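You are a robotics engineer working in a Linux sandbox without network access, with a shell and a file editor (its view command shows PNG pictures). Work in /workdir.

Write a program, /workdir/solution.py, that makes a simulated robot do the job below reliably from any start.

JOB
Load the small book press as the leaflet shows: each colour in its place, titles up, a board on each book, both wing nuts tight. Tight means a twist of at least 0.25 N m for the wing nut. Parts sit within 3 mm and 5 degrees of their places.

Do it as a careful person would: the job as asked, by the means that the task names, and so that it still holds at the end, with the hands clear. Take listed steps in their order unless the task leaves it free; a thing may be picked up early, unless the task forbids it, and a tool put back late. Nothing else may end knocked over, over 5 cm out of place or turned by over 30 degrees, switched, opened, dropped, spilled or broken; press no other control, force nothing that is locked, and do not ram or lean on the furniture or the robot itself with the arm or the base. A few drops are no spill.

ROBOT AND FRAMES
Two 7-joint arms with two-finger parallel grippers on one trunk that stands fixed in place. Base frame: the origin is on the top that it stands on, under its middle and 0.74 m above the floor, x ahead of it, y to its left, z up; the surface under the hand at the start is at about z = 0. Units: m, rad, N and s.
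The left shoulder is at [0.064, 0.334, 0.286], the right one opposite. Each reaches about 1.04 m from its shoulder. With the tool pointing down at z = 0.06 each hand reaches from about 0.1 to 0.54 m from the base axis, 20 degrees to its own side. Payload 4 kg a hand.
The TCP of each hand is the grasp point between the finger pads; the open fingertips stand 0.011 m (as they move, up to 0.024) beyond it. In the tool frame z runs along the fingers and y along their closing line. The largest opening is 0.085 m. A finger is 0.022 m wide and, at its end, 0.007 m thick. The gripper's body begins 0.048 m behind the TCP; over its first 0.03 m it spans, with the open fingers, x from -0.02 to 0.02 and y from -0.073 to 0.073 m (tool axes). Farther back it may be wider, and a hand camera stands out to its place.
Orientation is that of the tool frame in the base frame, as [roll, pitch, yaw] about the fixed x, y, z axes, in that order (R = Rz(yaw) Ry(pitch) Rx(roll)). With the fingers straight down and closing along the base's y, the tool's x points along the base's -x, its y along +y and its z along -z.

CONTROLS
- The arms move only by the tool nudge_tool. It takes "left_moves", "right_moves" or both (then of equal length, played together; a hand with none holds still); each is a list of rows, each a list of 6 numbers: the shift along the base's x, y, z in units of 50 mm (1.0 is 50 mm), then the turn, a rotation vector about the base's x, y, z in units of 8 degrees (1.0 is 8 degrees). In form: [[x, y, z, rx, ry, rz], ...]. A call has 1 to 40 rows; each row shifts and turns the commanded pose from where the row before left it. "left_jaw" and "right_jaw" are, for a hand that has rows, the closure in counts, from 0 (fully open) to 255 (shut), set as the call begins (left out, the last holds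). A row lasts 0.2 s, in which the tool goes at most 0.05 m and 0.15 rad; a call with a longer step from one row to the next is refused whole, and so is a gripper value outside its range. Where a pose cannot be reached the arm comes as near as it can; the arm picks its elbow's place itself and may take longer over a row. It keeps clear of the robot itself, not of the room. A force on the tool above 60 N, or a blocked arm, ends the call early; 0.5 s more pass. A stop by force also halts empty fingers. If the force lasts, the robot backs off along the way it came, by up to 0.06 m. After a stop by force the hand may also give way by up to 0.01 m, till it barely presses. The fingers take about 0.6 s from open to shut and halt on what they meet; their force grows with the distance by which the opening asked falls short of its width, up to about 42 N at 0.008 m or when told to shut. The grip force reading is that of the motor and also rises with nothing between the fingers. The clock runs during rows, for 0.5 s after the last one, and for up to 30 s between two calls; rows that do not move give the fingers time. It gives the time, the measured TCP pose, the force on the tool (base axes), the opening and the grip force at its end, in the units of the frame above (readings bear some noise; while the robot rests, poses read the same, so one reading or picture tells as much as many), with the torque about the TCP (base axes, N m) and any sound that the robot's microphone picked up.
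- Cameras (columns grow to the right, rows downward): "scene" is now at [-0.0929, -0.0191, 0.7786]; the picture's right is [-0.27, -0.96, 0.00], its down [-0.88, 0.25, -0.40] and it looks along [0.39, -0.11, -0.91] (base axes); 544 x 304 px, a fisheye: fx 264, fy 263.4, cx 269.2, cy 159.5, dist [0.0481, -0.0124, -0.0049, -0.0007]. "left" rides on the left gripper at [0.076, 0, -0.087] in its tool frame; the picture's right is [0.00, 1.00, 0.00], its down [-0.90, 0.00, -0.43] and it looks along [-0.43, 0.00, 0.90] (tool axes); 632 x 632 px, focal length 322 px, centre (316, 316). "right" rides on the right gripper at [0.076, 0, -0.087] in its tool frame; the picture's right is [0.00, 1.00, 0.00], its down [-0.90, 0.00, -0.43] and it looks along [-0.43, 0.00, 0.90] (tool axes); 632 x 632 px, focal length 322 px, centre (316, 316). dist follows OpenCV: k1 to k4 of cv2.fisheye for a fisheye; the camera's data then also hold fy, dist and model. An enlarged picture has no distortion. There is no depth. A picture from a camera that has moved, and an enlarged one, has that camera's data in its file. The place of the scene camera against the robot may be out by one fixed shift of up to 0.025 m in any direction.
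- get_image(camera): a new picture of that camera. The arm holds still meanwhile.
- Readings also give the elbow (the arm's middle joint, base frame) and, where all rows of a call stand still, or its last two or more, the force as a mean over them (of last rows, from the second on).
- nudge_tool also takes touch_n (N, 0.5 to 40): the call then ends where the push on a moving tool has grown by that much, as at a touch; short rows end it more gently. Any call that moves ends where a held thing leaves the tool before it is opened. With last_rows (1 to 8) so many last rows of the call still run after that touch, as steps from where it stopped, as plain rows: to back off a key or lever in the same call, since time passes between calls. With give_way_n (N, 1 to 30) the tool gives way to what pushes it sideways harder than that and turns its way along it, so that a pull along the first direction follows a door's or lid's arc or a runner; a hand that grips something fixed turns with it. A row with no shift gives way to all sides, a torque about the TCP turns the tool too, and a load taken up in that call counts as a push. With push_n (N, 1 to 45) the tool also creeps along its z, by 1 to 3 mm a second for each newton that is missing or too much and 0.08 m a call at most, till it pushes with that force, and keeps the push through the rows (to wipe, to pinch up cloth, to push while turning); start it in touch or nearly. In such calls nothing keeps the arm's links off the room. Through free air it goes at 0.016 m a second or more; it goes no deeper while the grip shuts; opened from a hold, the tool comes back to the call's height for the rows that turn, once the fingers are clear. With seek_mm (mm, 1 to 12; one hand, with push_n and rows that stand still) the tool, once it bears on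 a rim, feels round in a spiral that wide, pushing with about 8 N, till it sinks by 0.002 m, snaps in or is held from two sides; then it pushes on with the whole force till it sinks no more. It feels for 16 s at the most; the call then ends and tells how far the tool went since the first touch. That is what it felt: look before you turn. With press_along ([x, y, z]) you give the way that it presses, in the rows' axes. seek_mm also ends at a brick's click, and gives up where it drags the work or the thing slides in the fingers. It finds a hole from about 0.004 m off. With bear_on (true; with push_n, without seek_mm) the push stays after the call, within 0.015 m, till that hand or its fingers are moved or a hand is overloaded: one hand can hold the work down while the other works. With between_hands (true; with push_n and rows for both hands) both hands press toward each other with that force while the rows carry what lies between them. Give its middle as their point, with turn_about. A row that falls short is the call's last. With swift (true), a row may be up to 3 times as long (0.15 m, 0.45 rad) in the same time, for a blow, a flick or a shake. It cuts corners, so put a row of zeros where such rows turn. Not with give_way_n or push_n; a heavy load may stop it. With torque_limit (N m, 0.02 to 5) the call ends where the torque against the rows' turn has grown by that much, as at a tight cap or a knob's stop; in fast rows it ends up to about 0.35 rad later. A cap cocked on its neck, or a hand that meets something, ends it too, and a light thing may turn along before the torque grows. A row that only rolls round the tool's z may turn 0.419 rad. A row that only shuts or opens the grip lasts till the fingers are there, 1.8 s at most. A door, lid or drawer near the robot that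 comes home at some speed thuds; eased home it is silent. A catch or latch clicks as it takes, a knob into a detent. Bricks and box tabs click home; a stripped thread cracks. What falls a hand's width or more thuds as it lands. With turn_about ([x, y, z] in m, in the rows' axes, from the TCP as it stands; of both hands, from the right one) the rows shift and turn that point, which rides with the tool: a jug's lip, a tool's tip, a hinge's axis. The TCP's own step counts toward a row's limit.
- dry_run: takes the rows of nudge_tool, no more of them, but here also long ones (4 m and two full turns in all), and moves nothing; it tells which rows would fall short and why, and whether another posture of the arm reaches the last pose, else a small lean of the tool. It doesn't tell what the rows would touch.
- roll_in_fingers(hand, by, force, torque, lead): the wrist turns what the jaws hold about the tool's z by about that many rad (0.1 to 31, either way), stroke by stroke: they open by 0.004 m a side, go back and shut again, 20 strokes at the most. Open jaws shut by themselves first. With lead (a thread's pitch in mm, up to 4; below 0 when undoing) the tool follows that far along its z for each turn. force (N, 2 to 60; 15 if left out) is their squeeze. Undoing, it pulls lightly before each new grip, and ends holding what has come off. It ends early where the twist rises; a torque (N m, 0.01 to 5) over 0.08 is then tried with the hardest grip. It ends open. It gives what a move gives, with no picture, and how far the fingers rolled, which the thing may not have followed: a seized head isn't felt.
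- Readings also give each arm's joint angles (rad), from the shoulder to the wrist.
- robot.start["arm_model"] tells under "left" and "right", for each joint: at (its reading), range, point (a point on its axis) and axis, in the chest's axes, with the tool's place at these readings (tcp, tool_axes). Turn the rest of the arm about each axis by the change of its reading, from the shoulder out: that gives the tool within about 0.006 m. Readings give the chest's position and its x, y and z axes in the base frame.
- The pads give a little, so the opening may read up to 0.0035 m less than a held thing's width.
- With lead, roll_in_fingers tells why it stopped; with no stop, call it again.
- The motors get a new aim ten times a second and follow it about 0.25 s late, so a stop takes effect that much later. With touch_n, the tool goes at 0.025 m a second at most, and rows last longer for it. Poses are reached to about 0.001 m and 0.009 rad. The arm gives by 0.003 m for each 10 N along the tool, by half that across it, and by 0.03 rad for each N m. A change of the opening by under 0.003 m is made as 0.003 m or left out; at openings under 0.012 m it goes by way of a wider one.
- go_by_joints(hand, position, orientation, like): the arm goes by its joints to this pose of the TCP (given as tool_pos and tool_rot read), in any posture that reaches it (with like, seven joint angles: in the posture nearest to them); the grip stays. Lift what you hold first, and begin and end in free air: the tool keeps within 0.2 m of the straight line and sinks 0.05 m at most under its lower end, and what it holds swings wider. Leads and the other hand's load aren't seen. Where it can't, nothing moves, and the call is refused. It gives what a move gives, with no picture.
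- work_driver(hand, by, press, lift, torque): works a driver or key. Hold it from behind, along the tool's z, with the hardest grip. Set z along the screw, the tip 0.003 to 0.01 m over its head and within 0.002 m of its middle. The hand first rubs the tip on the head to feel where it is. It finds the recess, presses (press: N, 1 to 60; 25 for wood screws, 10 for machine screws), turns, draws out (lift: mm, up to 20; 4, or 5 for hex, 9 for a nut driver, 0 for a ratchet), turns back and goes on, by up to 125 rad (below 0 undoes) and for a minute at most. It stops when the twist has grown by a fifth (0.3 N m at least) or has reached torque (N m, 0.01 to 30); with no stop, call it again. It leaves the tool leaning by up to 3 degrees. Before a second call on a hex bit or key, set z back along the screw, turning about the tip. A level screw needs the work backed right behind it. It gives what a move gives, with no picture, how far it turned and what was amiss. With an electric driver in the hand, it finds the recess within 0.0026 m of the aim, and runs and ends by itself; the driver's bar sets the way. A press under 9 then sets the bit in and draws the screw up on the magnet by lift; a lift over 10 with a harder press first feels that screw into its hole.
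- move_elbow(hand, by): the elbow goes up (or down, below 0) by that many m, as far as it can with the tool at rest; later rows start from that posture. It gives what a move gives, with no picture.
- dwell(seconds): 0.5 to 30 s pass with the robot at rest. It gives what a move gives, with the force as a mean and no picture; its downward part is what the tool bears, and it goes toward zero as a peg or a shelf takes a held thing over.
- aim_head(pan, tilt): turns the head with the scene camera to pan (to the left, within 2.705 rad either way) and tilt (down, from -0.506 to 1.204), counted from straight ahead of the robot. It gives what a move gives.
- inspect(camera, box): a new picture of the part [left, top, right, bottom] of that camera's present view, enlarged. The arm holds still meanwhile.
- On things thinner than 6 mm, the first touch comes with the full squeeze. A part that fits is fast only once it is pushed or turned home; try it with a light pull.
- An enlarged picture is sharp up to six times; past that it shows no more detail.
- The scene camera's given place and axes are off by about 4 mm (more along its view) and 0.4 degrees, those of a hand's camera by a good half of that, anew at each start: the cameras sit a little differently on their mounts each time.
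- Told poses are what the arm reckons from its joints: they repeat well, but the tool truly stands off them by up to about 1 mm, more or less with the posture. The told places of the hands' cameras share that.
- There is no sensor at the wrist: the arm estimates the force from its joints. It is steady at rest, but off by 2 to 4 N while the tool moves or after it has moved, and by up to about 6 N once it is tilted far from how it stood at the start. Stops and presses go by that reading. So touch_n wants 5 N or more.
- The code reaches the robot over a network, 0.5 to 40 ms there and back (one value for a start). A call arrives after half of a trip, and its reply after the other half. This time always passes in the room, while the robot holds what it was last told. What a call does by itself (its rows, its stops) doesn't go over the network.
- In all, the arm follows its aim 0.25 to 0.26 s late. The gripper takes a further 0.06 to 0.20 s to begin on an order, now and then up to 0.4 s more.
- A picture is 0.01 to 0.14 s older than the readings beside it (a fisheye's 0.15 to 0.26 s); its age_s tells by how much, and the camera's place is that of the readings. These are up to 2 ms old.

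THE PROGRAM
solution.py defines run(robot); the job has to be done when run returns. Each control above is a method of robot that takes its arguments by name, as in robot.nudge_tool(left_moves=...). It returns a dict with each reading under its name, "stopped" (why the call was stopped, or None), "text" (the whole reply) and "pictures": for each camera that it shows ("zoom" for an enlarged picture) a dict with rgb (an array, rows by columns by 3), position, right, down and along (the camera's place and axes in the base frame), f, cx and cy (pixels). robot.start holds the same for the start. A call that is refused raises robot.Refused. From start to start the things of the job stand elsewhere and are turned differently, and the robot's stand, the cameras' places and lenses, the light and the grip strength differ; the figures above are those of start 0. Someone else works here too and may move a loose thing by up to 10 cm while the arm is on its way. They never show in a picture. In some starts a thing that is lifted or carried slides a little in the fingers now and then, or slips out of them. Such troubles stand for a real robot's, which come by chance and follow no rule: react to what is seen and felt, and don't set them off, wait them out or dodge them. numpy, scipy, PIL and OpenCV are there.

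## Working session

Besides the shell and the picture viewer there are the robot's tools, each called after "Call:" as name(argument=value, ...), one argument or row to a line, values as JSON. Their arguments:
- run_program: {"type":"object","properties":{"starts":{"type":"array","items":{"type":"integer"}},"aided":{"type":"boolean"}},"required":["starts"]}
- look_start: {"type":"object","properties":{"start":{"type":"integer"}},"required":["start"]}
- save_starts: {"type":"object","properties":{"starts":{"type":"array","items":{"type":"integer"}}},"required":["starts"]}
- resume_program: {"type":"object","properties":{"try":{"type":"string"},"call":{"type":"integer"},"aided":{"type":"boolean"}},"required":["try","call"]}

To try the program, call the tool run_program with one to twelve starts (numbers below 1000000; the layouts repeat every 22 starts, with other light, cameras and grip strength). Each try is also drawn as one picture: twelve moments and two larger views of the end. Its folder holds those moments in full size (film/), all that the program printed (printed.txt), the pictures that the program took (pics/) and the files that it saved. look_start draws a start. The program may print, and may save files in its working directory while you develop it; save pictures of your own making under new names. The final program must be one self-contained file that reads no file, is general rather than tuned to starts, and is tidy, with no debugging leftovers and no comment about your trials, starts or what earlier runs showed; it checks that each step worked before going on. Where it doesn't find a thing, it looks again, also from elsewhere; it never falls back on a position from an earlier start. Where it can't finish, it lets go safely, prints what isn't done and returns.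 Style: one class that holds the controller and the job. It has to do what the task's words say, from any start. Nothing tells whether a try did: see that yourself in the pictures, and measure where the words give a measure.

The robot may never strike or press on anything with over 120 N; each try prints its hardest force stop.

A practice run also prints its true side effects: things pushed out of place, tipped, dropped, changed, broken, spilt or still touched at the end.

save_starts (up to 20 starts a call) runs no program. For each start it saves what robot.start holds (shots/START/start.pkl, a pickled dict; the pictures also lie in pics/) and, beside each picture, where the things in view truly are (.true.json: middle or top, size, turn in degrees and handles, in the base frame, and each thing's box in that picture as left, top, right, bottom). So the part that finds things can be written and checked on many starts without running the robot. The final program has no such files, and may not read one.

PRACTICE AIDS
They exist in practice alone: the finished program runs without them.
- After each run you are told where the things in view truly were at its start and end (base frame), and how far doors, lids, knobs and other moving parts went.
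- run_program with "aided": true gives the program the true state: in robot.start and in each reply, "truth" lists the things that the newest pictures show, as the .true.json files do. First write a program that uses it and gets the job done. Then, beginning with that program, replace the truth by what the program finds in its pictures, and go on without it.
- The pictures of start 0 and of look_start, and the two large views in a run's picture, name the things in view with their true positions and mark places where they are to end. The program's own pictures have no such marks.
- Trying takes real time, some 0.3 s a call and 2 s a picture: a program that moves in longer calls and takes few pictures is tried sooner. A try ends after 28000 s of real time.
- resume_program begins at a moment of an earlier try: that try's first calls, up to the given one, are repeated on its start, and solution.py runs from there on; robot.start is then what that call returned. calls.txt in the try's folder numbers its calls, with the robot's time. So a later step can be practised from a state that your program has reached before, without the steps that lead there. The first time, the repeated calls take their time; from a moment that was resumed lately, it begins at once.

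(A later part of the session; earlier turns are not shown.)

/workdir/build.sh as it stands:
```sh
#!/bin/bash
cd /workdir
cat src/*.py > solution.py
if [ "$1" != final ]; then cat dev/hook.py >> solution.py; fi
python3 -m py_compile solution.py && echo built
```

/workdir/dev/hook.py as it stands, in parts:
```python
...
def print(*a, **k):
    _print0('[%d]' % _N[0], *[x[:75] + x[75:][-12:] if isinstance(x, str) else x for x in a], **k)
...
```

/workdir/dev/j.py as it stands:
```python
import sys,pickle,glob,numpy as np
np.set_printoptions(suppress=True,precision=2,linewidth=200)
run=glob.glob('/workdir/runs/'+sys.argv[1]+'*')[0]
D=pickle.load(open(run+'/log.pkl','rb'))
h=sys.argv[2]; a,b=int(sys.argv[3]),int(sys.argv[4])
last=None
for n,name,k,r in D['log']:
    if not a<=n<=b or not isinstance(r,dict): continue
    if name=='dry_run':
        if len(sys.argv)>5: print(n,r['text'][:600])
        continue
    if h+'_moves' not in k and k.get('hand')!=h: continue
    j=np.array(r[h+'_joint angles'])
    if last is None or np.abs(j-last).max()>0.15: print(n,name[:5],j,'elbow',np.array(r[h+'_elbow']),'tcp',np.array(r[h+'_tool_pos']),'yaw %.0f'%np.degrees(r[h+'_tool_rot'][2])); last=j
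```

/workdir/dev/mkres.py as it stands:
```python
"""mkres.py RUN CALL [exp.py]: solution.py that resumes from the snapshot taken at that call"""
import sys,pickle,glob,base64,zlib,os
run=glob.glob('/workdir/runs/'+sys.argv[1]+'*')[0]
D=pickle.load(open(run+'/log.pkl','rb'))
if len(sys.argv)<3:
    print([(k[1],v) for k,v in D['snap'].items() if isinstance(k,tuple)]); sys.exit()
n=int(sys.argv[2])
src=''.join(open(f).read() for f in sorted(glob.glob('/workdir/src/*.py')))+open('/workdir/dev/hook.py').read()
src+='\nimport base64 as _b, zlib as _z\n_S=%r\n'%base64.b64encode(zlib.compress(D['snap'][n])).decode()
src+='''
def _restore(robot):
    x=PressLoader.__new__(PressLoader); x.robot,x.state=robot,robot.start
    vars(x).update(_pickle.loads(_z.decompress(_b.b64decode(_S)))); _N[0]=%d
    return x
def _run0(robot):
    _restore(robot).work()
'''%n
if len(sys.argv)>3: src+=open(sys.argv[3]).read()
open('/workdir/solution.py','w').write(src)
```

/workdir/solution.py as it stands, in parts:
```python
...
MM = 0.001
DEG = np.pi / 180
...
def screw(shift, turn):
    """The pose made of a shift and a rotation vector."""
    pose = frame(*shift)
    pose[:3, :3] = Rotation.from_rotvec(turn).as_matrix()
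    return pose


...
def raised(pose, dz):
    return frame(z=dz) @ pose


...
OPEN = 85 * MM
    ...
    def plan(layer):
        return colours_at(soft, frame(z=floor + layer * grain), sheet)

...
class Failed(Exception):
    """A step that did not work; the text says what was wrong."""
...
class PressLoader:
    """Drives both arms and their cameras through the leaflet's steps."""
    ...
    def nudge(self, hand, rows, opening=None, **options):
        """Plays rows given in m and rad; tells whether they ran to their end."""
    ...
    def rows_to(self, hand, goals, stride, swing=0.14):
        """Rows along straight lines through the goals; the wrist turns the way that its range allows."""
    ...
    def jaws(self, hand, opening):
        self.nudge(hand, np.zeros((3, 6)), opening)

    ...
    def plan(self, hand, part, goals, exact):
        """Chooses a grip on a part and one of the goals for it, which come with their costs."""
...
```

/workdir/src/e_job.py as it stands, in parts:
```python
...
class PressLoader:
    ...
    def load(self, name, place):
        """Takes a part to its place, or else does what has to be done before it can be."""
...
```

```bash
cd /workdir && python3 dev/rep.py 025_start11 l 140 168 | cut -c1-330; python3 dev/rep.py 025_start15 l 74 104 | cut -c1-200; python3 dev/rep.py 025_start11 l 13 15 | cut -c1-300;  python3 dev/j.py 025_start11 left 10 20
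```

```text
140 r 7 d [ 0.   0.  -5.3] [-0. -0. -0.] {'touch_n': 7} -> [ 290.8 -131.1   58.9] [-179.9    8.1  118.3] w55.9 F [-1.4, -0.8, 1.9] T [0.22, -0.22, -0.07] 
141 r 3 d [-0.5  0.4  3.5] [0. 0. 0.] {} -> [ 289.9 -131.2   61.3] [-179.9    8.1  118.3] w55.9 F [-0.2, -0.9, -0.7] T [0.18, 0.06, -0.21] 
142 r 5 d [ 0.   0.  -3.5] [-0.  0.  0.] {'touch_n': 7} -> [ 289.8 -130.9   59. ] [-179.9    8.1  118.3] w55.9 F [-1.6, -0.5, 3.1] T [0.14, -0.09, -0.19] 
143 r 3 d [0. 0. 0.] [0. 0. 0.] {'right_jaw': 63} -> [ 289.7 -130.6   57.8] [-179.9    8.1  118.3] w64.0 F [-1.3, -0.8, -1.6] T [0.21, -0.1, -0.22] 
144 r 5 d [ 0.  0. 70.] [0. 0. 0.] {} -> [ 289.7 -130.9  127.9] [-180.     8.1  118.3] w64.0 F [-1.2, -0.2, -0.7] T [0.14, -0.28, -0.14] 
145 inspect {'camera': 'right', 'box': [168, 70, 602, 504]} 
146 dry_run  
147 r 20 d [ -21.7 -342.2   62.1] [   0.4   -0.4 -118.3] {'right_jaw': 57} -> [ 268.8 -473.1  189.4] [-179.5    7.7    0.1] w66.8 F [-0.9, -0.3, -1.1] T [0.13, 0.01, -0.22] 
148 r 2 d [-0.8  0.   0. ] [-0.5  0.   0. ] {} -> [ 267.7 -472.9  189.5] [180.    7.9   0.1] w66.8 F [-0.4, -0.4, -1.3] T [0.21, 0.09, -0.22] 
149 r 20 d [  0.3  -0.2 -92.7] [ 0.  -0.1 -0.1] {'touch_n': 10} -> [ 267.4 -472.7   96.4] [179.8   7.5   0. ] w66.8 F [-0.1, -1.9, 0.2] T [0.41, 0.08, -0.09] 
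150 inspect {'camera': 'right', 'box': [228, 229, 392, 393]} 
151 r 2 d [-0.1 -0.8 -0.4] [-0.   0.2 -0. ] {} -> [ 268.1 -474.3   96.4] [179.8   7.5   0. ] w66.8 F [-0.6, -0.7, -0.9] T [0.16, 0.05, -0.11] 
152 r 19 d [ -0.2   0.5 -70.1] [ 0.2  0.5 -0. ] {'touch_n': 7} -> [ 267.8 -473.    25.8] [179.8   8.1   0.1] w66.8 F [-0.5, -1.5, -0.6] T [0.2, -0.24, 0.13] 
153 inspect {'camera': 'right', 'box': [190, 274, 428, 512]} 
154 r 3 d [0. 0. 0.] [0. 0. 0.] {'right_jaw': 117} -> [ 267.9 -473.2   26.1] [179.8   8.4   0. ] w55.9 F [-0.1, -1.6, 0.2] T [0.29, -0.17, 0.04] 
155 r 23 d [ 97.7 382.9 163.7] [ -0.7  -0.1 117.5] {} -> [ 267.1 -472.9  142.1] [179.8   8.1   0.1] w46.0 F [-0.4, -1.0, -0.8] T [0.28, -0.09, -0.21] stopped in row 5 (right hand): the held thing left the tool; the commanded pose is now the measured one
156 r 3 d [0. 0. 0.] [0. 0. 0.] {'right_jaw': 57} -> [ 267.2 -472.9  141.9] [179.8   8.1   0.1] w66.0 F [-0.4, -0.4, -1.2] T [0.17, -0.09, -0.19] 
157 r 4 d [ 0.   0.  57.9] [ 0.  0. -0.] {} -> [ 267.5 -473.   200.4] [179.8   8.1   0.1] w66.0 F [-0.9, -1.0, -1.0] T [0.1, -0.21, -0.22] 
158 r 23 d [-18.1  -8.6 -10.4] [ -13.4    3.1 -158.3] {'right_jaw': 0} -> [ 249.2 -481.   189.5] [ 179.9    0.1 -158.8] w84.8 F [-0.4, -0.8, -0.9] T [0.23, -0.12, -0.16] 
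159 inspect {'camera': 'right', 'box': [112, 1, 564, 453]} 
160 r 19 d [34.8 -3.3  0.5] [ -0.1  -0.2 124.6] {'right_jaw': 0} -> [ 284.1 -484.4  190.6] [180.   -0.1 -34.1] w84.8 F [-0.7, -0.6, 0.0] T [0.16, -0.19, -0.02] 
161 inspect {'camera': 'right', 'box': [61, 0, 535, 474]} 
162 r 19 d [-15.2  31.4  -0.6] [ -0.1   0.2 124.3] {'right_jaw': 0} -> [ 268.4 -452.1  190.6] [-179.9   -0.1   90.2] w84.8 F [-0.1, -0.5, -0.6] T [0.04, -0.14, -0.05] 
163 inspect {'camera': 'right', 'box': [93, 38, 527, 472]} 
164 r 11 d [ 27.4 -13.6  -0.6] [ -0.2  -0.  -62.5] {'right_jaw': 0} -> [ 295.3 -465.9  189.8] [180.    0.2  27.7] w84.8 F [-0.5, -0.5, -0.5] T [0.16, -0.17, -0.17] 
165 inspect {'camera': 'right', 'box': [240, 209, 384, 353]} 
166 r 19 d [-18.  -28.    0.2] [  -0.2   -0.2 -121.7] {'right_jaw': 0} -> [ 278.3 -493.1  189.8] [-180.     0.   -94.1] w84.8 F [-0.3, -1.2, -1.2] T [0.19, -0.07, -0.13] 
167 inspect {'camera': 'right', 'box': [249, 220, 375, 346]} 
168 r 15 d [ 62.9 342.2   0.2] [0.  0.  6.9] {'right_jaw': 0} -> [ 340.1 -150.4  190.1] [-179.7   -0.1  -87.6] w84.8 F [-0.1, -0.3, -1.1] T [0.14, -0.07, -0.06] 
74 l 19 d [-29.9 391.9  74.1] [ 8.3 13.2 61.2] {'left_jaw': 69} -> [272.2 283.7 189.8] [-179.9   22.1   -2.9] w63.2 F [-0.7, -1.2, -0.9] T [0.2, -0.09, -0.12] 
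75 l 2 d [-0.4  0.3  0. ] [-0.  -0.1 -0.3] {} -> [272.2 283.8 189.8] [-179.8   22.    -3. ] w63.2 F [-0.7, -1.2, -1.1] T [0.13, -0.01, -0.17] 
76 l 19 d [ -0.4   0.2 -89.4] [-0.1 -0.  -0.2] {'touch_n': 10} -> [271.8 284.6  99.9] [-179.8   22.1   -3.6] w63.2 F [0.2, -1.6, 0.6] T [0.26, 0.1, -0.17] 
77 inspect {'camera': 'left', 'box': [225, 176, 407, 358]} 
78 l 2 d [-0.4 -0.5 -0.1] [-0.1  0.  -0. ] {} -> [272.3 283.4  99.9] [-179.8   22.1   -3.6] w63.2 F [0.5, -1.7, 0.4] T [0.4, 0.04, -0.3] 
79 l 19 d [ -0.8   0.  -69.7] [-0.2 -0.1  0.4] {'touch_n': 7} -> [271.6 283.8  29.2] [179.8  21.7  -3.2] w63.2 F [0.1, -1.1, 0.0] T [0.18, 0.17, -0.15] 
80 inspect {'camera': 'left', 'box': [188, 244, 444, 500]} 
81 l 3 d [0. 0. 0.] [0. 0. 0.] {'left_jaw': 129} -> [271.6 283.7  29.3] [179.8  21.7  -3.2] w52.0 F [0.0, -1.0, 0.3] T [0.16, 0.14, -0.16] 
82 l 23 d [  88.1 -317.7  159.8] [  0.3  -0.4 118.5] {} -> [360.4 -34.3 188.8] [179.5  21.5 114.9] w52.0 F [-0.7, -2.9, -0.7] T [0.32, -0.25, 0.07] 
83 get_image {'camera': 'left'} 
84 l 2 d [-2.4  2.4  0. ] [-5.7 -2.4  0.3] {} -> [357.6 -32.3 189. ] [179.6  27.6 115.3] w52.0 F [0.6, -1.0, 0.1] T [0.16, -0.06, -0.27] 
85 l 29 d [   0.4    0.4 -136.1] [-0.1  0.2 -0.1] {'touch_n': 10} -> [357.9 -31.5  51.5] [-179.9   27.4  115.6] w52.0 F [-0.3, -1.7, -0.4] T [0.29, 0.04, 0.02] 
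86 inspect {'camera': 'left', 'box': [226, 287, 406, 467]} 
87 l 2 d [ 0.8 -0.8 -2.5] [ 1.   0.5 -0.3] {} -> [359.  -33.1  49.2] [179.8  26.6 115.4] w52.0 F [0.5, -0.4, 0.5] T [0.06, 0.03, -0.12] 
88 l 5 d [ 0.   0.  -3.3] [ 0. -0. -0.] {'touch_n': 7} -> [359.  -33.2  48.5] [179.8  26.7 115.5] w52.0 F [1.5, 0.0, 5.8] T [0.13, 0.12, -0.31] 
89 l 3 d [0. 0. 0.] [0. 0. 0.] {'left_jaw': 75} -> [358.9 -33.2  48.5] [179.8  26.6 115.5] w60.0 F [0.8, -0.7, 1.4] T [-0.06, 0.24, -0.09] 
90 l 5 d [ 0.  0. 70.] [-0.  0.  0.] {} -> [358.9 -32.1 116.1] [179.8  26.6 115.4] w60.0 F [0.2, -0.6, -0.7] T [0.2, 0.03, -0.15] 
91 inspect {'camera': 'left', 'box': [0, 0, 512, 512]} 
92 go_by_joints  
93 l 40 d [-48.1 -36.7  73.9] [ -64.2   24.  -276.6] {'left_jaw': 0} -> [312.  -68.9 190. ] [ 176.8    1.2 -171.8] w84.8 F [-0.7, 0.0, 0.3] T [-0.18, -0.13, 0.16] 
94 l 2 d [-1.3 -1.   0. ] [-3.5  0.6 -7.1] {'left_jaw': 0} -> [310.7 -69.7 189.4] [-179.7   -0.1 -179. ] w84.8 F [-1.7, -0.2, -1.0] T [0.04, -0.28, -0.03] 
95 inspect {'camera': 'left', 'box': [30, 39, 520, 529]} 
96 l 19 d [ 29.8 -15.6   0.6] [  0.3   0.3 122.6] {'left_jaw': 0} -> [341.4 -85.5 190. ] [179.9   0.  -56.2] w84.8 F [0.6, 0.7, -1.0] T [-0.14, 0.19, -0.19] 
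97 inspect {'camera': 'left', 'box': [54, 61, 586, 593]} 
98 l 19 d [-3.2 34.8  0. ] [  0.1   0.  122.3] {'left_jaw': 0} -> [337.  -50.2 190.4] [-180.     0.2   66.2] w84.8 F [-0.5, -0.6, -0.8] T [0.07, 0.0, -0.24] 
99 inspect {'camera': 'left', 'box': [108, 53, 586, 531]} 
100 l 14 d [ -7.  311.5  79.6] [  0.1  -0.2 -66.2] {'left_jaw': 0} -> [331.2 261.3 269.9] [179.8  -0.4  -0.1] w84.8 F [0.2, -1.5, -0.8] T [0.23, 0.07, -0.04] 
101 go_by_joints  
102 dry_run  
103 r 7 d [ 43.6 -49.4 -80.2] [0.2 7.7 0.5] {'right_jaw': 57} -> [ 373.1 -448.8  189.7] [-179.8    7.6    0.3] w66.0 F [0.4, 0.1, 0.6] T [0.02, 0.12, -0.03] 
104 r 2 d [ 0.3 -0.   0. ] [-0.   0.3  0.1] {} -> [ 374.2 -448.6  189.9] [-179.8    8.     0.3] w66.0 F [0.2, 0.3, 0.7] T [0.0, 0.15, -0.09] 
13 l 14 d [-16.2 310.2  80. ] [ -0.3   0.4 -62.9] {'left_jaw': 0} -> [329.7 198.3 270.3] [-179.8    0.3   -0.1] w85.3 F [0.5, -1.7, 0.1] T [0.04, -0.07, -0.2] 
14 go_by_joints  
15 r 14 d [  8.9 310.5 -79.9] [ -0.1  -0.1 -86.8] {'right_jaw': 0} -> [ 339.  -149.4  189.9] [-179.8   -0.2  -87.1] w85.3 F [0.0, -0.3, -1.1] T [0.06, 0.11, -0.17] 
11 nudge [ 1.31  0.65  0.55  1.4  -0.34  1.19 -1.82] elbow [0.13 0.08 0.62] tcp [ 0.35 -0.11  0.19] yaw 63
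13 nudge [ 0.92  0.02  0.48  1.96 -0.01  1.16 -0.43] elbow [0.07 0.32 0.71] tcp [0.33 0.2  0.27] yaw -0
14 go_by [ 0.54  0.03  0.09  1.96  0.    1.15 -0.45] elbow [0.07 0.33 0.71] tcp [0.33 0.2  0.27] yaw -0
```

```bash
cd /workdir && python3 - <<'E'
import pickle,glob,numpy as np
np.set_printoptions(suppress=True,precision=0,linewidth=200)
nr=0
for run in sorted(glob.glob('runs/0*')):
    try: D=pickle.load(open(run+'/log.pkl','rb'))
    except: continue
    L=D['log'] if isinstance(D,dict) else D
    nr+=1
    prev=None
    for e in L:
        try: n,name,k,r=e
        except: break
        if isinstance(r,dict) and r.get('stopped') and 'left the tool' in r['stopped']:
            h='left' if 'left_moves' in k else 'right'
            print(run[5:],n,h,'w %.0f'%(prev[h+'_grip_width']*1e3),'from',np.array(prev[h+'_tool_pos'])*1e3,'at',np.array(r[h+'_tool_pos'])*1e3,'lean %.0f'%np.degrees(r[h+'_tool_rot'][1]),r['stopped'][11:17],len(k[h+'_moves']))
        if isinstance(r,dict) and 'left_tool_pos' in r: prev=r
print(nr)
E
python3 dev/mkres.py 021_start3
```

```text
014_start1 139 right w 56 from [ 296. -493.   27.] at [ 296. -493.  189.] lean 8 row 6  17
015_start2 193 right w 56 from [ 392. -336.   28.] at [ 392. -336.  189.] lean 8 row 6  15
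015_start8 347 left w 12 from [368. -20. 157.] at [363. -33. 156.] lean -0 row 12 12
016_start8 354 left w 26 from [364. -27. 150.] at [374. -26. 151.] lean -1 row 8  21
017_start8 139 right w 56 from [ 294. -491.   28.] at [ 294. -491.  141.] lean 8 row 4  17
021_start1 95 right w 56 from [ 296. -331.   27.] at [ 296. -330.  136.] lean 8 row 5  16
021_start4 433 left w 21 from [436.  18.  31.] at [437.  18. 151.] lean 0 row 5  17
022_start10 312 left w 24 from [451. 146.  30.] at [452. 146. 144.] lean -0 row 5  14
022_start5 93 right w 56 from [ 292. -537.   27.] at [ 292. -537.  150.] lean 8 row 5  23
022_start5 417 right w 34 from [ 450. -457.   32.] at [ 450. -457.  124.] lean -0 row 4  19
022_start9 316 left w 24 from [450. 145.  29.] at [450. 145. 163.] lean -0 row 6  21
022_start9 384 left w 21 from [450.  35.  30.] at [450.  34. 142.] lean 0 row 5  18
025_start11 155 right w 56 from [ 268. -473.   26.] at [ 267. -473.  142.] lean 8 row 5  23
30
[(41, 'load'), (60, 'load'), (81, 'load'), (103, 'load'), (111, 'recover'), (125, 'load'), (144, 'load'), (160, 'load'), (165, 'recover'), (180, 'load'), (188, 'recover'), (196, 'load'), (201, 'recover'), (216, 'load'), (245, 'recover'), (259, 'load'), (268, 'recover'), (271, 'load'), (286, 'recover')]
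```

```bash
cd /workdir && cat > dev/chaos.py <<'E'

# ---- practice only: drops every part once
_DROPPED=set(); _take0=PressLoader.take; _RNG=[None]; _SKIP=0; _LEAN=0.45
def _take(self, plan):
    held=_take0(self,plan)
    if _RNG[0] is None: _RNG[0]=np.random.default_rng(int(abs(self.press['left'][0,3])*1e6))
    rng=_RNG[0]; key=len(self.loaded)
    if held is not None and key not in _DROPPED and key>=_SKIP:
        _DROPPED.add(key); hand=plan.hand
        h,lean=rng.uniform(0.05,0.13),rng.uniform(-_LEAN,_LEAN)
        self.nudge(hand,self.rows_to(hand,[raised(self.aim[hand],h),raised(self.aim[hand],h)@screw([0,0,0],[0,lean,0])],0.03))
        self.jaws(hand,min(OPEN,plan.grip.width+12*MM))
        raise Failed('DROP %s h%.0f lean %.0f'%(plan.part.name,h*1e3,lean/DEG))
    return held
PressLoader.take=_take
E
cat > chaos.sh <<'E'
#!/bin/bash
cd /workdir; ./build.sh; cat dev/chaos.py >> solution.py; echo "_SKIP=${1:-0}; _LEAN=${2:-0.45}" >> solution.py
E
chmod +x chaos.sh; ./chaos.sh
```

```text
built
```

Call:
run_program(
  starts=[16,17],
  aided=true,
)

```text
start 16: the program ran to its end; ended at 230 s after 118 calls; force stops 0; side effects: none; picture: runs/026_start16/film.png
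truly, at the start (base frame, m): small book press middle [0.372, -0.116, 0.066], turned -85.0 degrees; miniature book middle [0.37, 0.17, 0.011], turned -88.0 degrees; pressing board middle [0.255, -0.332, 0.009], turned -93.0 degrees; miniature book middle [0.272, 0.252, 0.011], turned -93.0 degrees; pressing board middle [0.253, -0.414, 0.009], turned -90.0 degrees; miniature book middle [0.272, 0.088, 0.011], turned -89.0 degrees; pressing board middle [0.251, -0.496, 0.009], turned -88.0 degrees; miniature book middle [0.37, 0.088, 0.011], turned -88.0 degrees; pressing board middle [0.353, -0.334, 0.009], turned -93.0 degrees; miniature book middle [0.272, 0.17, 0.011], turned -93.0 degrees; pressing board middle [0.351, -0.416, 0.009], turned -90.0 degrees; miniature book middle [0.37, 0.252, 0.011], turned -89.0 degrees; pressing board middle [0.349, -0.498, 0.009], turned -88.0 degrees; press beam middle [0.434, -0.418, 0.013], turned -91.0 degrees; steel collar middle [0.45, 0.195, 0.009], turned -90.0 degrees; steel collar middle [0.45, 0.145, 0.009], turned -90.0 degrees
truly, at the end (base frame, m): small book press middle [0.372, -0.116, 0.066], turned -85.0 degrees; miniature book middle [0.369, -0.074, 0.029], turned -85.0 degrees; pressing board middle [0.255, -0.332, 0.009], turned -93.0 degrees; miniature book middle [0.272, 0.252, 0.011], turned -93.0 degrees; pressing board middle [0.253, -0.414, 0.009], turned -90.0 degrees; miniature book middle [0.272, 0.088, 0.011], turned -89.0 degrees; pressing board middle [0.251, -0.496, 0.009], turned -88.0 degrees; miniature book middle [0.37, 0.088, 0.011], turned -88.0 degrees; pressing board middle [0.353, -0.334, 0.009], turned -93.0 degrees; miniature book middle [0.272, 0.17, 0.011], turned -93.0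 degrees; pressing board middle [0.351, -0.416, 0.009], turned -90.0 degrees; miniature book middle [0.37, 0.252, 0.011], turned -89.0 degrees; pressing board middle [0.349, -0.498, 0.009], turned -88.0 degrees; press beam middle [0.434, -0.418, 0.013], turned -91.0 degrees; steel collar middle [0.45, 0.195, 0.009], turned -90.0 degrees; steel collar middle [0.45, 0.145, 0.009], turned -90.0 degrees
[43] survey 3s 17 least merit 0.52
[54] Setback: DROP red h118 lean 7.
[68] hunt red [0.348 0.168] 5s [([0.369, 0.169, 0.004], 0, 0.94)]
[97] Setback: the right hand did not get to its aim (out of reach).
[101] Setback: the right hand did not get to its aim (out of reach).
[104] Setback: the right hand did not get to its aim (out of reach).
[108] Setback: the right hand did not get to its aim (out of reach).
[111] Setback: the right hand did not get to its aim (out of reach).
[115] Setback: the right hand did not get to its aim (out of reach).
[118] Not done: load the blue, load the board, load the board, load the green, loe wing nuts.
Jl14 | Jl23 | Jl64 | Jl95 | Jl100 | Jl102 | Jl107 | Jl109 | Jl114 | Jl116 | Jr118 least confirms [(1.0, 'red', 48), (1.0, 'red', 51), (1.0, 'red', 79), (1.0, 'red', 82)]
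calls 118 cpu 18

start 17: the program ran to its end; ended at 1963 s after 956 calls; force stops 0; side effects: none; picture: runs/026_start17/film.png
truly, at the start (base frame, m): small book press middle [0.353, -0.144, 0.066], turned -173.0 degrees; miniature book middle [0.35, 0.163, 0.011], turned -87.0 degrees; pressing board middle [0.258, -0.328, 0.009], turned -92.0 degrees; miniature book middle [0.251, 0.243, 0.011], turned -92.0 degrees; pressing board middle [0.259, -0.41, 0.009], turned -89.0 degrees; miniature book middle [0.253, 0.079, 0.011], turned -88.0 degrees; pressing board middle [0.259, -0.492, 0.009], turned -87.0 degrees; miniature book middle [0.351, 0.081, 0.011], turned -87.0 degrees; pressing board middle [0.356, -0.328, 0.009], turned -92.0 degrees; miniature book middle [0.252, 0.161, 0.011], turned -92.0 degrees; pressing board middle [0.357, -0.41, 0.009], turned -89.0 degrees; miniature book middle [0.349, 0.245, 0.011], turned -88.0 degrees; pressing board middle [0.357, -0.492, 0.009], turned -87.0 degrees; press beam middle [0.44, -0.41, 0.013], turned -90.0 degrees; steel collar middle [0.43, 0.189, 0.009], turned -89.0 degrees; steel collar middle [0.43, 0.139, 0.009], turned -89.0 degrees
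truly, at the end (base frame, m): small book press middle [0.353, -0.144, 0.066], turned -173.0 degrees; miniature book middle [0.394, -0.139, 0.029], turned -173.0 degrees; pressing board middle [0.311, -0.15, 0.063], turned 7.0 degrees; pressing board middle [0.395, -0.139, 0.086], turned 8.0 degrees; miniature book middle [0.394, -0.14, 0.052], turned -173.0 degrees; pressing board middle [0.31, -0.15, 0.086], turned 7.0 degrees; miniature book middle [0.312, -0.15, 0.052], turned -173.0 degrees; pressing board middle [0.394, -0.138, 0.04], turned 7.0 degrees; miniature book middle [0.395, -0.139, 0.075], turned -173.0 degrees; pressing board middle [0.394, -0.139, 0.063], turned 7.0 degrees; miniature book middle [0.312, -0.15, 0.075], turned -173.0 degrees; pressing board middle [0.312, -0.15, 0.04], turned 8.0 degrees; press beam middle [0.427, -0.424, 0.021], turned -74.0 degrees; steel collar middle [0.431, 0.139, 0.009], turned -89.0 degrees; wing nut middle [0.429, 0.249, 0.016], turned -89.0 degrees; wing nut middle [0.351, 0.081, 0.016], turned -92.0 degrees
] hunt board [ 0.281 -0.409] 7s [([0.268, -0.407, 0.004], 0, 1.0)]
[237] Setback: the board is not where it was seen.
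[251] hunt board [ 0.279 -0.328] 6s [([0.258, -0.328, 0.004], 1, 0.96)]
[289] Setback: DROP green h90 lean -7.
[301] hunt green [0.276 0.078] 6s [([0.252, 0.077, 0.003], 0, 0.9)]
[339] Setback: DROP yellow h68 lean 2.
[351] hunt yellow [0.374 0.081] 6s [([0.353, 0.08, 0.004], 0, 0.92)]
[389] Setback: DROP board h72 lean -3.
[401] hunt board [ 0.282 -0.491] 7s [([0.26, -0.491, 0.004], 0, 1.0)]
[437] Setback: DROP board h52 lean -1.
[449] hunt board [ 0.291 -0.405] 6s [([0.269, -0.406, 0.004], 0, 0.87)]
[487] Setback: DROP purple h86 lean -10.
[499] hunt purple [0.275 0.16 ] 5s [([0.298, 0.161, 0.004], 1, 0.91)]
[513] Setback: the purple is not where it was seen.
[525] hunt purple [0.32  0.158] 5s [([0.31, 0.094, 0.003], 0, 0.88)]
[561] Setback: DROP black h64 lean 19.
[575] hunt black [0.371 0.246] 8s [([0.36, 0.245, 0.002], 0, 0.9)]
[614] Setback: DROP board h66 lean -21.
[626] hunt board [ 0.284 -0.49 ] 7s [([0.255, -0.491, 0.004], 0, 1.0)]
[664] Setback: DROP board h85 lean -9.
[676] hunt board [ 0.277 -0.488] 6s [([0.252, -0.49, 0.004], 0, 1.0)]
[712] Setback: DROP beam h122 lean 16.
[724] hunt beam [ 0.44 -0.41] 2s [([0.418, -0.426, 0.021], 90, 0.91)]
[730] rearrange beam False
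[742] Setback: the left hand did not get to its aim (stopped in row 5 (left hand)asured one).
[754] hunt nut [0.43  0.078] 7s [([0.438, 0.08, 0.003], 1, 0.95)]
[760] rearrange beam False
[775] rearrange nut True
[775] rearrange beam False
[790] rearrange nut True
[790] rearrange beam False
[805] rearrange nut True
[805] rearrange beam False
[820] rearrange nut True
[820] rearrange beam False
[835] rearrange nut True
[835] rearrange beam False
[850] rearrange nut True
[850] rearrange beam False
[865] rearrange nut True
[865] rearrange beam False
[880] rearrange nut True
[880] rearrange beam False
[895] rearrange nut True
[895] rearrange beam False
[910] rearrange nut True
[910] rearrange beam False
[925] rearrange nut True
[925] rearrange beam False
[940] rearrange nut True
[940] rearrange beam False
[955] rearrange nut True
[956] Not done: load the beam, load the collar, load the collar, load the nut, loe wing nuts.
Jr5 | Jl15 | Jl66 | blu -0.3,-2.9/0.2/0.83 | Jl155 | Jr241 | Jr278 | Jr476 | Jl571 | boa 1.7,0.5/0.1/0.91 | Jr732 | boa 1.1,0.8/0.1/0.95 least confirms [(0.09, 'pur', 513), (0.65, 'boa', 237), (0.81, 'nut', 795), (0.82, 'boa', 208)]
calls 956 cpu 132
```

```bash
cd /workdir && python3 dev/rep.py 026_start16 l 90 104 | cut -c1-200; python3 dev/j.py 026_start16 right 0 104 x; python3 - <<'E'
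import pickle
D=pickle.load(open('/workdir/runs/026_start16/log.pkl','rb'))
for n,name,k,r in D['log']:
    if n in (97,101): print(n,[l for l in r['text'].split('\n') if 'reach' in l])
E
```

```text
90 l 5 d [ 0.  0. -4.] [ 0. -0.  0.] {'touch_n': 7} -> [346.1 -76.2  47.4] [-179.9   -8.9    5.5] w51.8 F [-0.1, -0.7, 4.9] T [0.08, -0.11, 0.09] 
91 l 3 d [0. 0. 0.] [0. 0. 0.] {'left_jaw': 75} -> [346.1 -76.3  45.4] [-179.9   -8.9    5.5] w60.1 F [-0.1, -1.0, 1.6] T [0.08, -0.04, -0.03] 
92 l 5 d [ 0.  0. 70.] [-0. -0. -0.] {} -> [345.7 -75.8 115.2] [179.9  -9.    5.4] w60.1 F [-1.4, -1.4, -0.4] T [0.15, -0.35, -0.07] 
93 inspect {'camera': 'left', 'box': [162, 57, 612, 507]} 
94 l 16 d [-15.7 290.  154.8] [-0.3  9.  -5.4] {'left_jaw': 0} -> [330.4 214.5 270.6] [179.8   0.2   0. ] w85.3 F [-0.8, -1.5, 0.2] T [0.11, -0.18, 0.04] 
95 go_by_joints  
96 dry_run  
97 r 13 d [-103.4 -245.4  -79.8] [ 2.6 45.  -5.3] {'right_jaw': 69} -> [ 227.5 -680.6  192.3] [176.8  43.7  -6. ] w61.9 F [1.8, 26.3, 10.1] T [-1.98, -0.52, 1.25] 
98 r 3 d [0. 0. 0.] [0. 0. 0.] {'right_jaw': 69} -> [ 227.3 -680.7  192.3] [176.8  43.7  -5.9] w61.9 F [1.7, 26.1, 9.9] T [-1.95, -0.5, 1.24] 
99 r 2 d [0.  0.  7.7] [-0. -0.  0.] {} -> [ 226.2 -679.9  195.6] [178.9  45.   -4.2] w60.8 F [0.0, 27.1, -0.9] T [-1.32, -0.06, 1.23] 
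100 go_by_joints  
101 r 22 d [148.  545.1  -5.6] [-43.2 -33.9 -75.8] {'right_jaw': 0} -> [ 374.  -142.8  191.7] [-177.8    0.1  -88.9] w85.3 F [0.3, -0.7, -1.2] T [0.1, 0.12, 0.05] 
102 go_by_joints  
103 dry_run  
104 r 22 d [-148.8 -546.3   -1.7] [33.5 43.3 75.6] {'right_jaw': 69} -> [ 225.2 -680.   190.4] [177.1  44.   -6. ] w61.6 F [-2.2, 31.5, 6.3] T [-2.18, -0.59, 1.46] 
1 nudge [-0.23 -0.06  0.04  1.91 -0.    1.29  0.26] elbow [ 0.03 -0.33  0.71] tcp [ 0.33 -0.4   0.31] yaw 0
15 nudge [ 0.81  0.29  0.3   1.94 -0.1   0.93 -1.98] elbow [ 0.15 -0.25  0.69] tcp [ 0.37 -0.13  0.19] yaw -88
17 nudge [ 0.57  0.34  0.    1.85 -0.    0.96 -0.68] elbow [ 0.18 -0.26  0.68] tcp [ 0.39 -0.12  0.19] yaw -6
19 nudge [ 0.38  0.36 -0.34  1.85  0.14  0.96  0.57] elbow [ 0.2  -0.28  0.68] tcp [ 0.37 -0.09  0.19] yaw 78
21 nudge [ 0.14  0.36 -0.67  1.92  0.27  0.95  1.83] elbow [ 0.21 -0.32  0.68] tcp [ 0.35 -0.11  0.19] yaw 158
24 nudge [-0.43  0.01 -0.03  1.98  0.    1.15  0.4 ] elbow [ 0.06 -0.34  0.71] tcp [ 0.33 -0.44  0.27] yaw -0
44 every row is in reach
75 every row is in reach
96 every row is in reach
97 nudge [-0.62  0.71  0.23  1.53  0.38  1.49  0.61] elbow [ 0.28 -0.49  0.61] tcp [ 0.23 -0.68  0.19] yaw -6
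101 nudge [ 0.93  0.27  0.47  1.99 -0.13  0.89 -1.94] elbow [ 0.13 -0.24  0.69] tcp [ 0.37 -0.14  0.19] yaw -89
103 every row is in reach
104 nudge [-0.47  0.74  0.48  1.54  0.26  1.45  0.74] elbow [ 0.31 -0.46  0.6 ] tcp [ 0.23 -0.68  0.19] yaw -6
97 []
101 []
```

View /workdir/runs/026_start17/film.png

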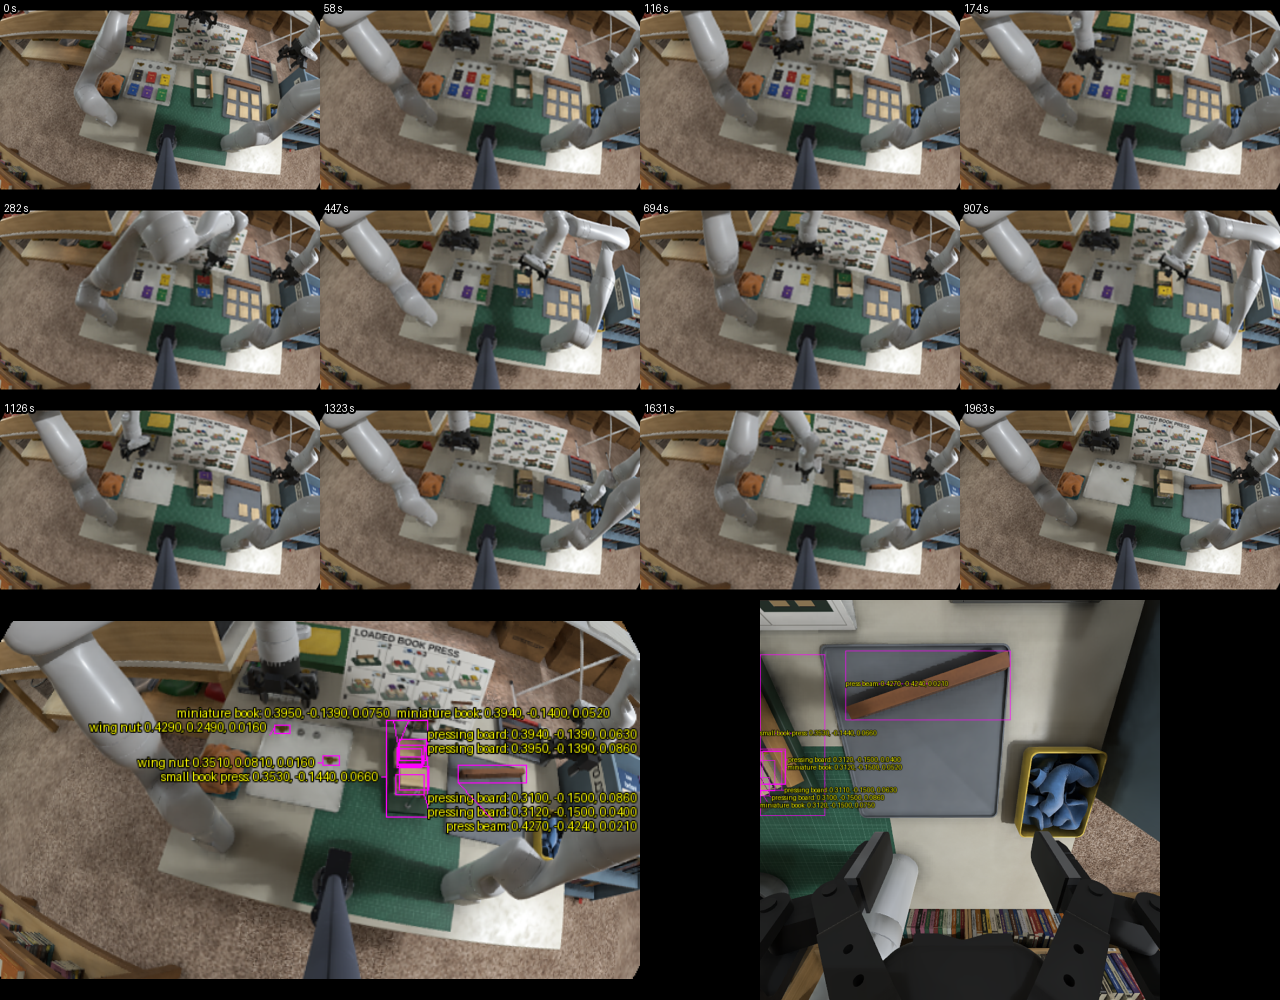

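```bash
cd /workdir && python3 - <<'E'
import sys,pickle,glob,numpy as np
np.set_printoptions(suppress=True,precision=3,linewidth=200)
D=pickle.load(open('runs/026_start16/log.pkl','rb'))
for x in D['fits']:
    if 25<x['n']<44: print(x['n'],x['model'][:5],x['pose'][:3,3],'%.2f'%x['support'])
print()
for run in sorted(glob.glob('runs/02[1-6]*')):
    try: D=pickle.load(open(run+'/log.pkl','rb'))
    except: continue
    first=min(k[1] for k in D['snap'] if isinstance(k,tuple))
    if first>70: continue
    best={}
    for x in D['fits']:
        if 20<x['n']<=first and not x['model'].startswith('press'): best[x['n']]=(round(float(x['support']),2),x['model'][:3])
    print(run[5:],len(best),sorted(best.values())[:7])
E
python3 dev/rep.py 026_start16 c4 25 26 27 28 29 30 31 32 33 34 35 36
```

```text
27 slab_ [ 0.351 -0.416  0.004] 1.00
28 slab_ [ 0.349 -0.497  0.004] 1.00
29 slab_ [ 0.253 -0.413  0.004] 0.84
30 slab_ [ 0.251 -0.495  0.003] 0.93
31 slab_ [ 0.353 -0.333  0.004] 1.00
32 slab_ [ 0.255 -0.331  0.003] 1.00
33 slab_ [0.369 0.088 0.004] 0.78
33 cover [0.369 0.088 0.004] 0.91
34 slab_ [ 0.434 -0.417  0.004] 0.91
35 slab_ [0.37  0.252 0.004] 0.76
35 cover [0.37  0.252 0.005] 0.91
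36 slab_ [0.271 0.17  0.004] 0.98
36 cover [0.271 0.17  0.004] 1.00
37 slab_ [0.369 0.17  0.004] 0.96
37 cover [0.369 0.17  0.005] 0.98
38 slab_ [ 0.21  -0.688  0.003] 0.53
39 colla [0.449 0.144 0.003] 0.82
40 colla [0.45  0.194 0.003] 0.96
41 slab_ [0.275 0.094 0.003] 0.40
41 cover [0.275 0.095 0.002] 0.41
41 cover [0.275 0.088 0.003] 0.63
41 cover [0.275 0.099 0.002] 0.41
41 cover [0.28  0.094 0.003] 0.44
41 cover [0.271 0.095 0.004] 0.63
42 nut_m [0.45  0.254 0.004] 0.72
43 nut_m [0.449 0.084 0.004] 0.78

021_start1 17 [(0.69, 'nut'), (0.75, 'nut'), (0.9, 'cov'), (0.95, 'cov'), (0.96, 'col'), (0.96, 'cov'), (0.96, 'cov')]
021_start3 17 [(0.68, 'nut'), (0.81, 'sla'), (0.82, 'nut'), (0.85, 'col'), (0.9, 'col'), (0.91, 'cov'), (0.91, 'sla')]
021_start4 17 [(0.8, 'nut'), (0.82, 'sla'), (0.82, 'sla'), (0.84, 'nut'), (0.91, 'cov'), (0.93, 'cov'), (0.93, 'cov')]
021_start7 17 [(0.75, 'nut'), (0.82, 'nut'), (0.89, 'cov'), (0.9, 'col'), (0.94, 'sla'), (0.97, 'cov'), (1.0, 'col')]
022_start10 17 [(0.67, 'nut'), (0.7, 'nut'), (0.85, 'sla'), (0.86, 'sla'), (0.94, 'cov'), (0.95, 'cov'), (0.98, 'col')]
022_start3 17 [(0.73, 'nut'), (0.75, 'nut'), (0.89, 'col'), (0.91, 'col'), (0.91, 'cov'), (0.91, 'cov'), (0.96, 'sla')]
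022_start5 18 [(0.4, 'nut'), (0.65, 'nut'), (0.69, 'nut'), (0.91, 'cov'), (0.91, 'cov'), (0.92, 'col'), (0.97, 'col')]
022_start6 17 [(0.67, 'nut'), (0.67, 'nut'), (0.72, 'sla'), (0.89, 'col'), (0.9, 'col'), (0.9, 'sla'), (0.91, 'cov')]
022_start9 17 [(0.71, 'sla'), (0.72, 'nut'), (0.74, 'nut'), (0.78, 'sla'), (0.91, 'cov'), (0.94, 'cov'), (0.96, 'col')]
024_start11 17 [(0.8, 'nut'), (0.82, 'sla'), (0.86, 'sla'), (0.89, 'nut'), (0.91, 'col'), (0.91, 'cov'), (0.93, 'cov')]
024_start12 17 [(0.8, 'nut'), (0.84, 'col'), (0.84, 'nut'), (0.93, 'cov'), (0.94, 'col'), (0.94, 'cov'), (0.96, 'cov')]
024_start13 17 [(0.72, 'nut'), (0.88, 'nut'), (0.92, 'col'), (0.92, 'cov'), (0.93, 'cov'), (0.95, 'cov'), (0.96, 'cov')]
024_start5 18 [(0.48, 'nut'), (0.68, 'nut'), (0.74, 'nut'), (0.89, 'col'), (0.91, 'cov'), (0.91, 'cov'), (0.98, 'sla')]
025_start11 17 [(0.82, 'sla'), (0.83, 'cov'), (0.84, 'nut'), (0.86, 'sla'), (0.88, 'nut'), (0.91, 'cov'), (0.93, 'col')]
025_start14 17 [(0.55, 'cov'), (0.72, 'sla'), (0.73, 'sla'), (0.77, 'sla'), (0.82, 'nut'), (0.86, 'cov'), (0.86, 'nut')]
025_start15 26 [(0.28, 'sla'), (0.29, 'cov'), (0.29, 'cov'), (0.3, 'cov'), (0.42, 'sla'), (0.44, 'sla'), (0.46, 'sla')]
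026_start16 17 [(0.53, 'sla'), (0.63, 'cov'), (0.72, 'nut'), (0.78, 'nut'), (0.82, 'col'), (0.84, 'sla'), (0.91, 'cov')]
026_start17 17 [(0.68, 'cov'), (0.85, 'nut'), (0.89, 'nut'), (0.93, 'cov'), (0.95, 'cov'), (0.98, 'cov'), (0.98, 'sla')]
```

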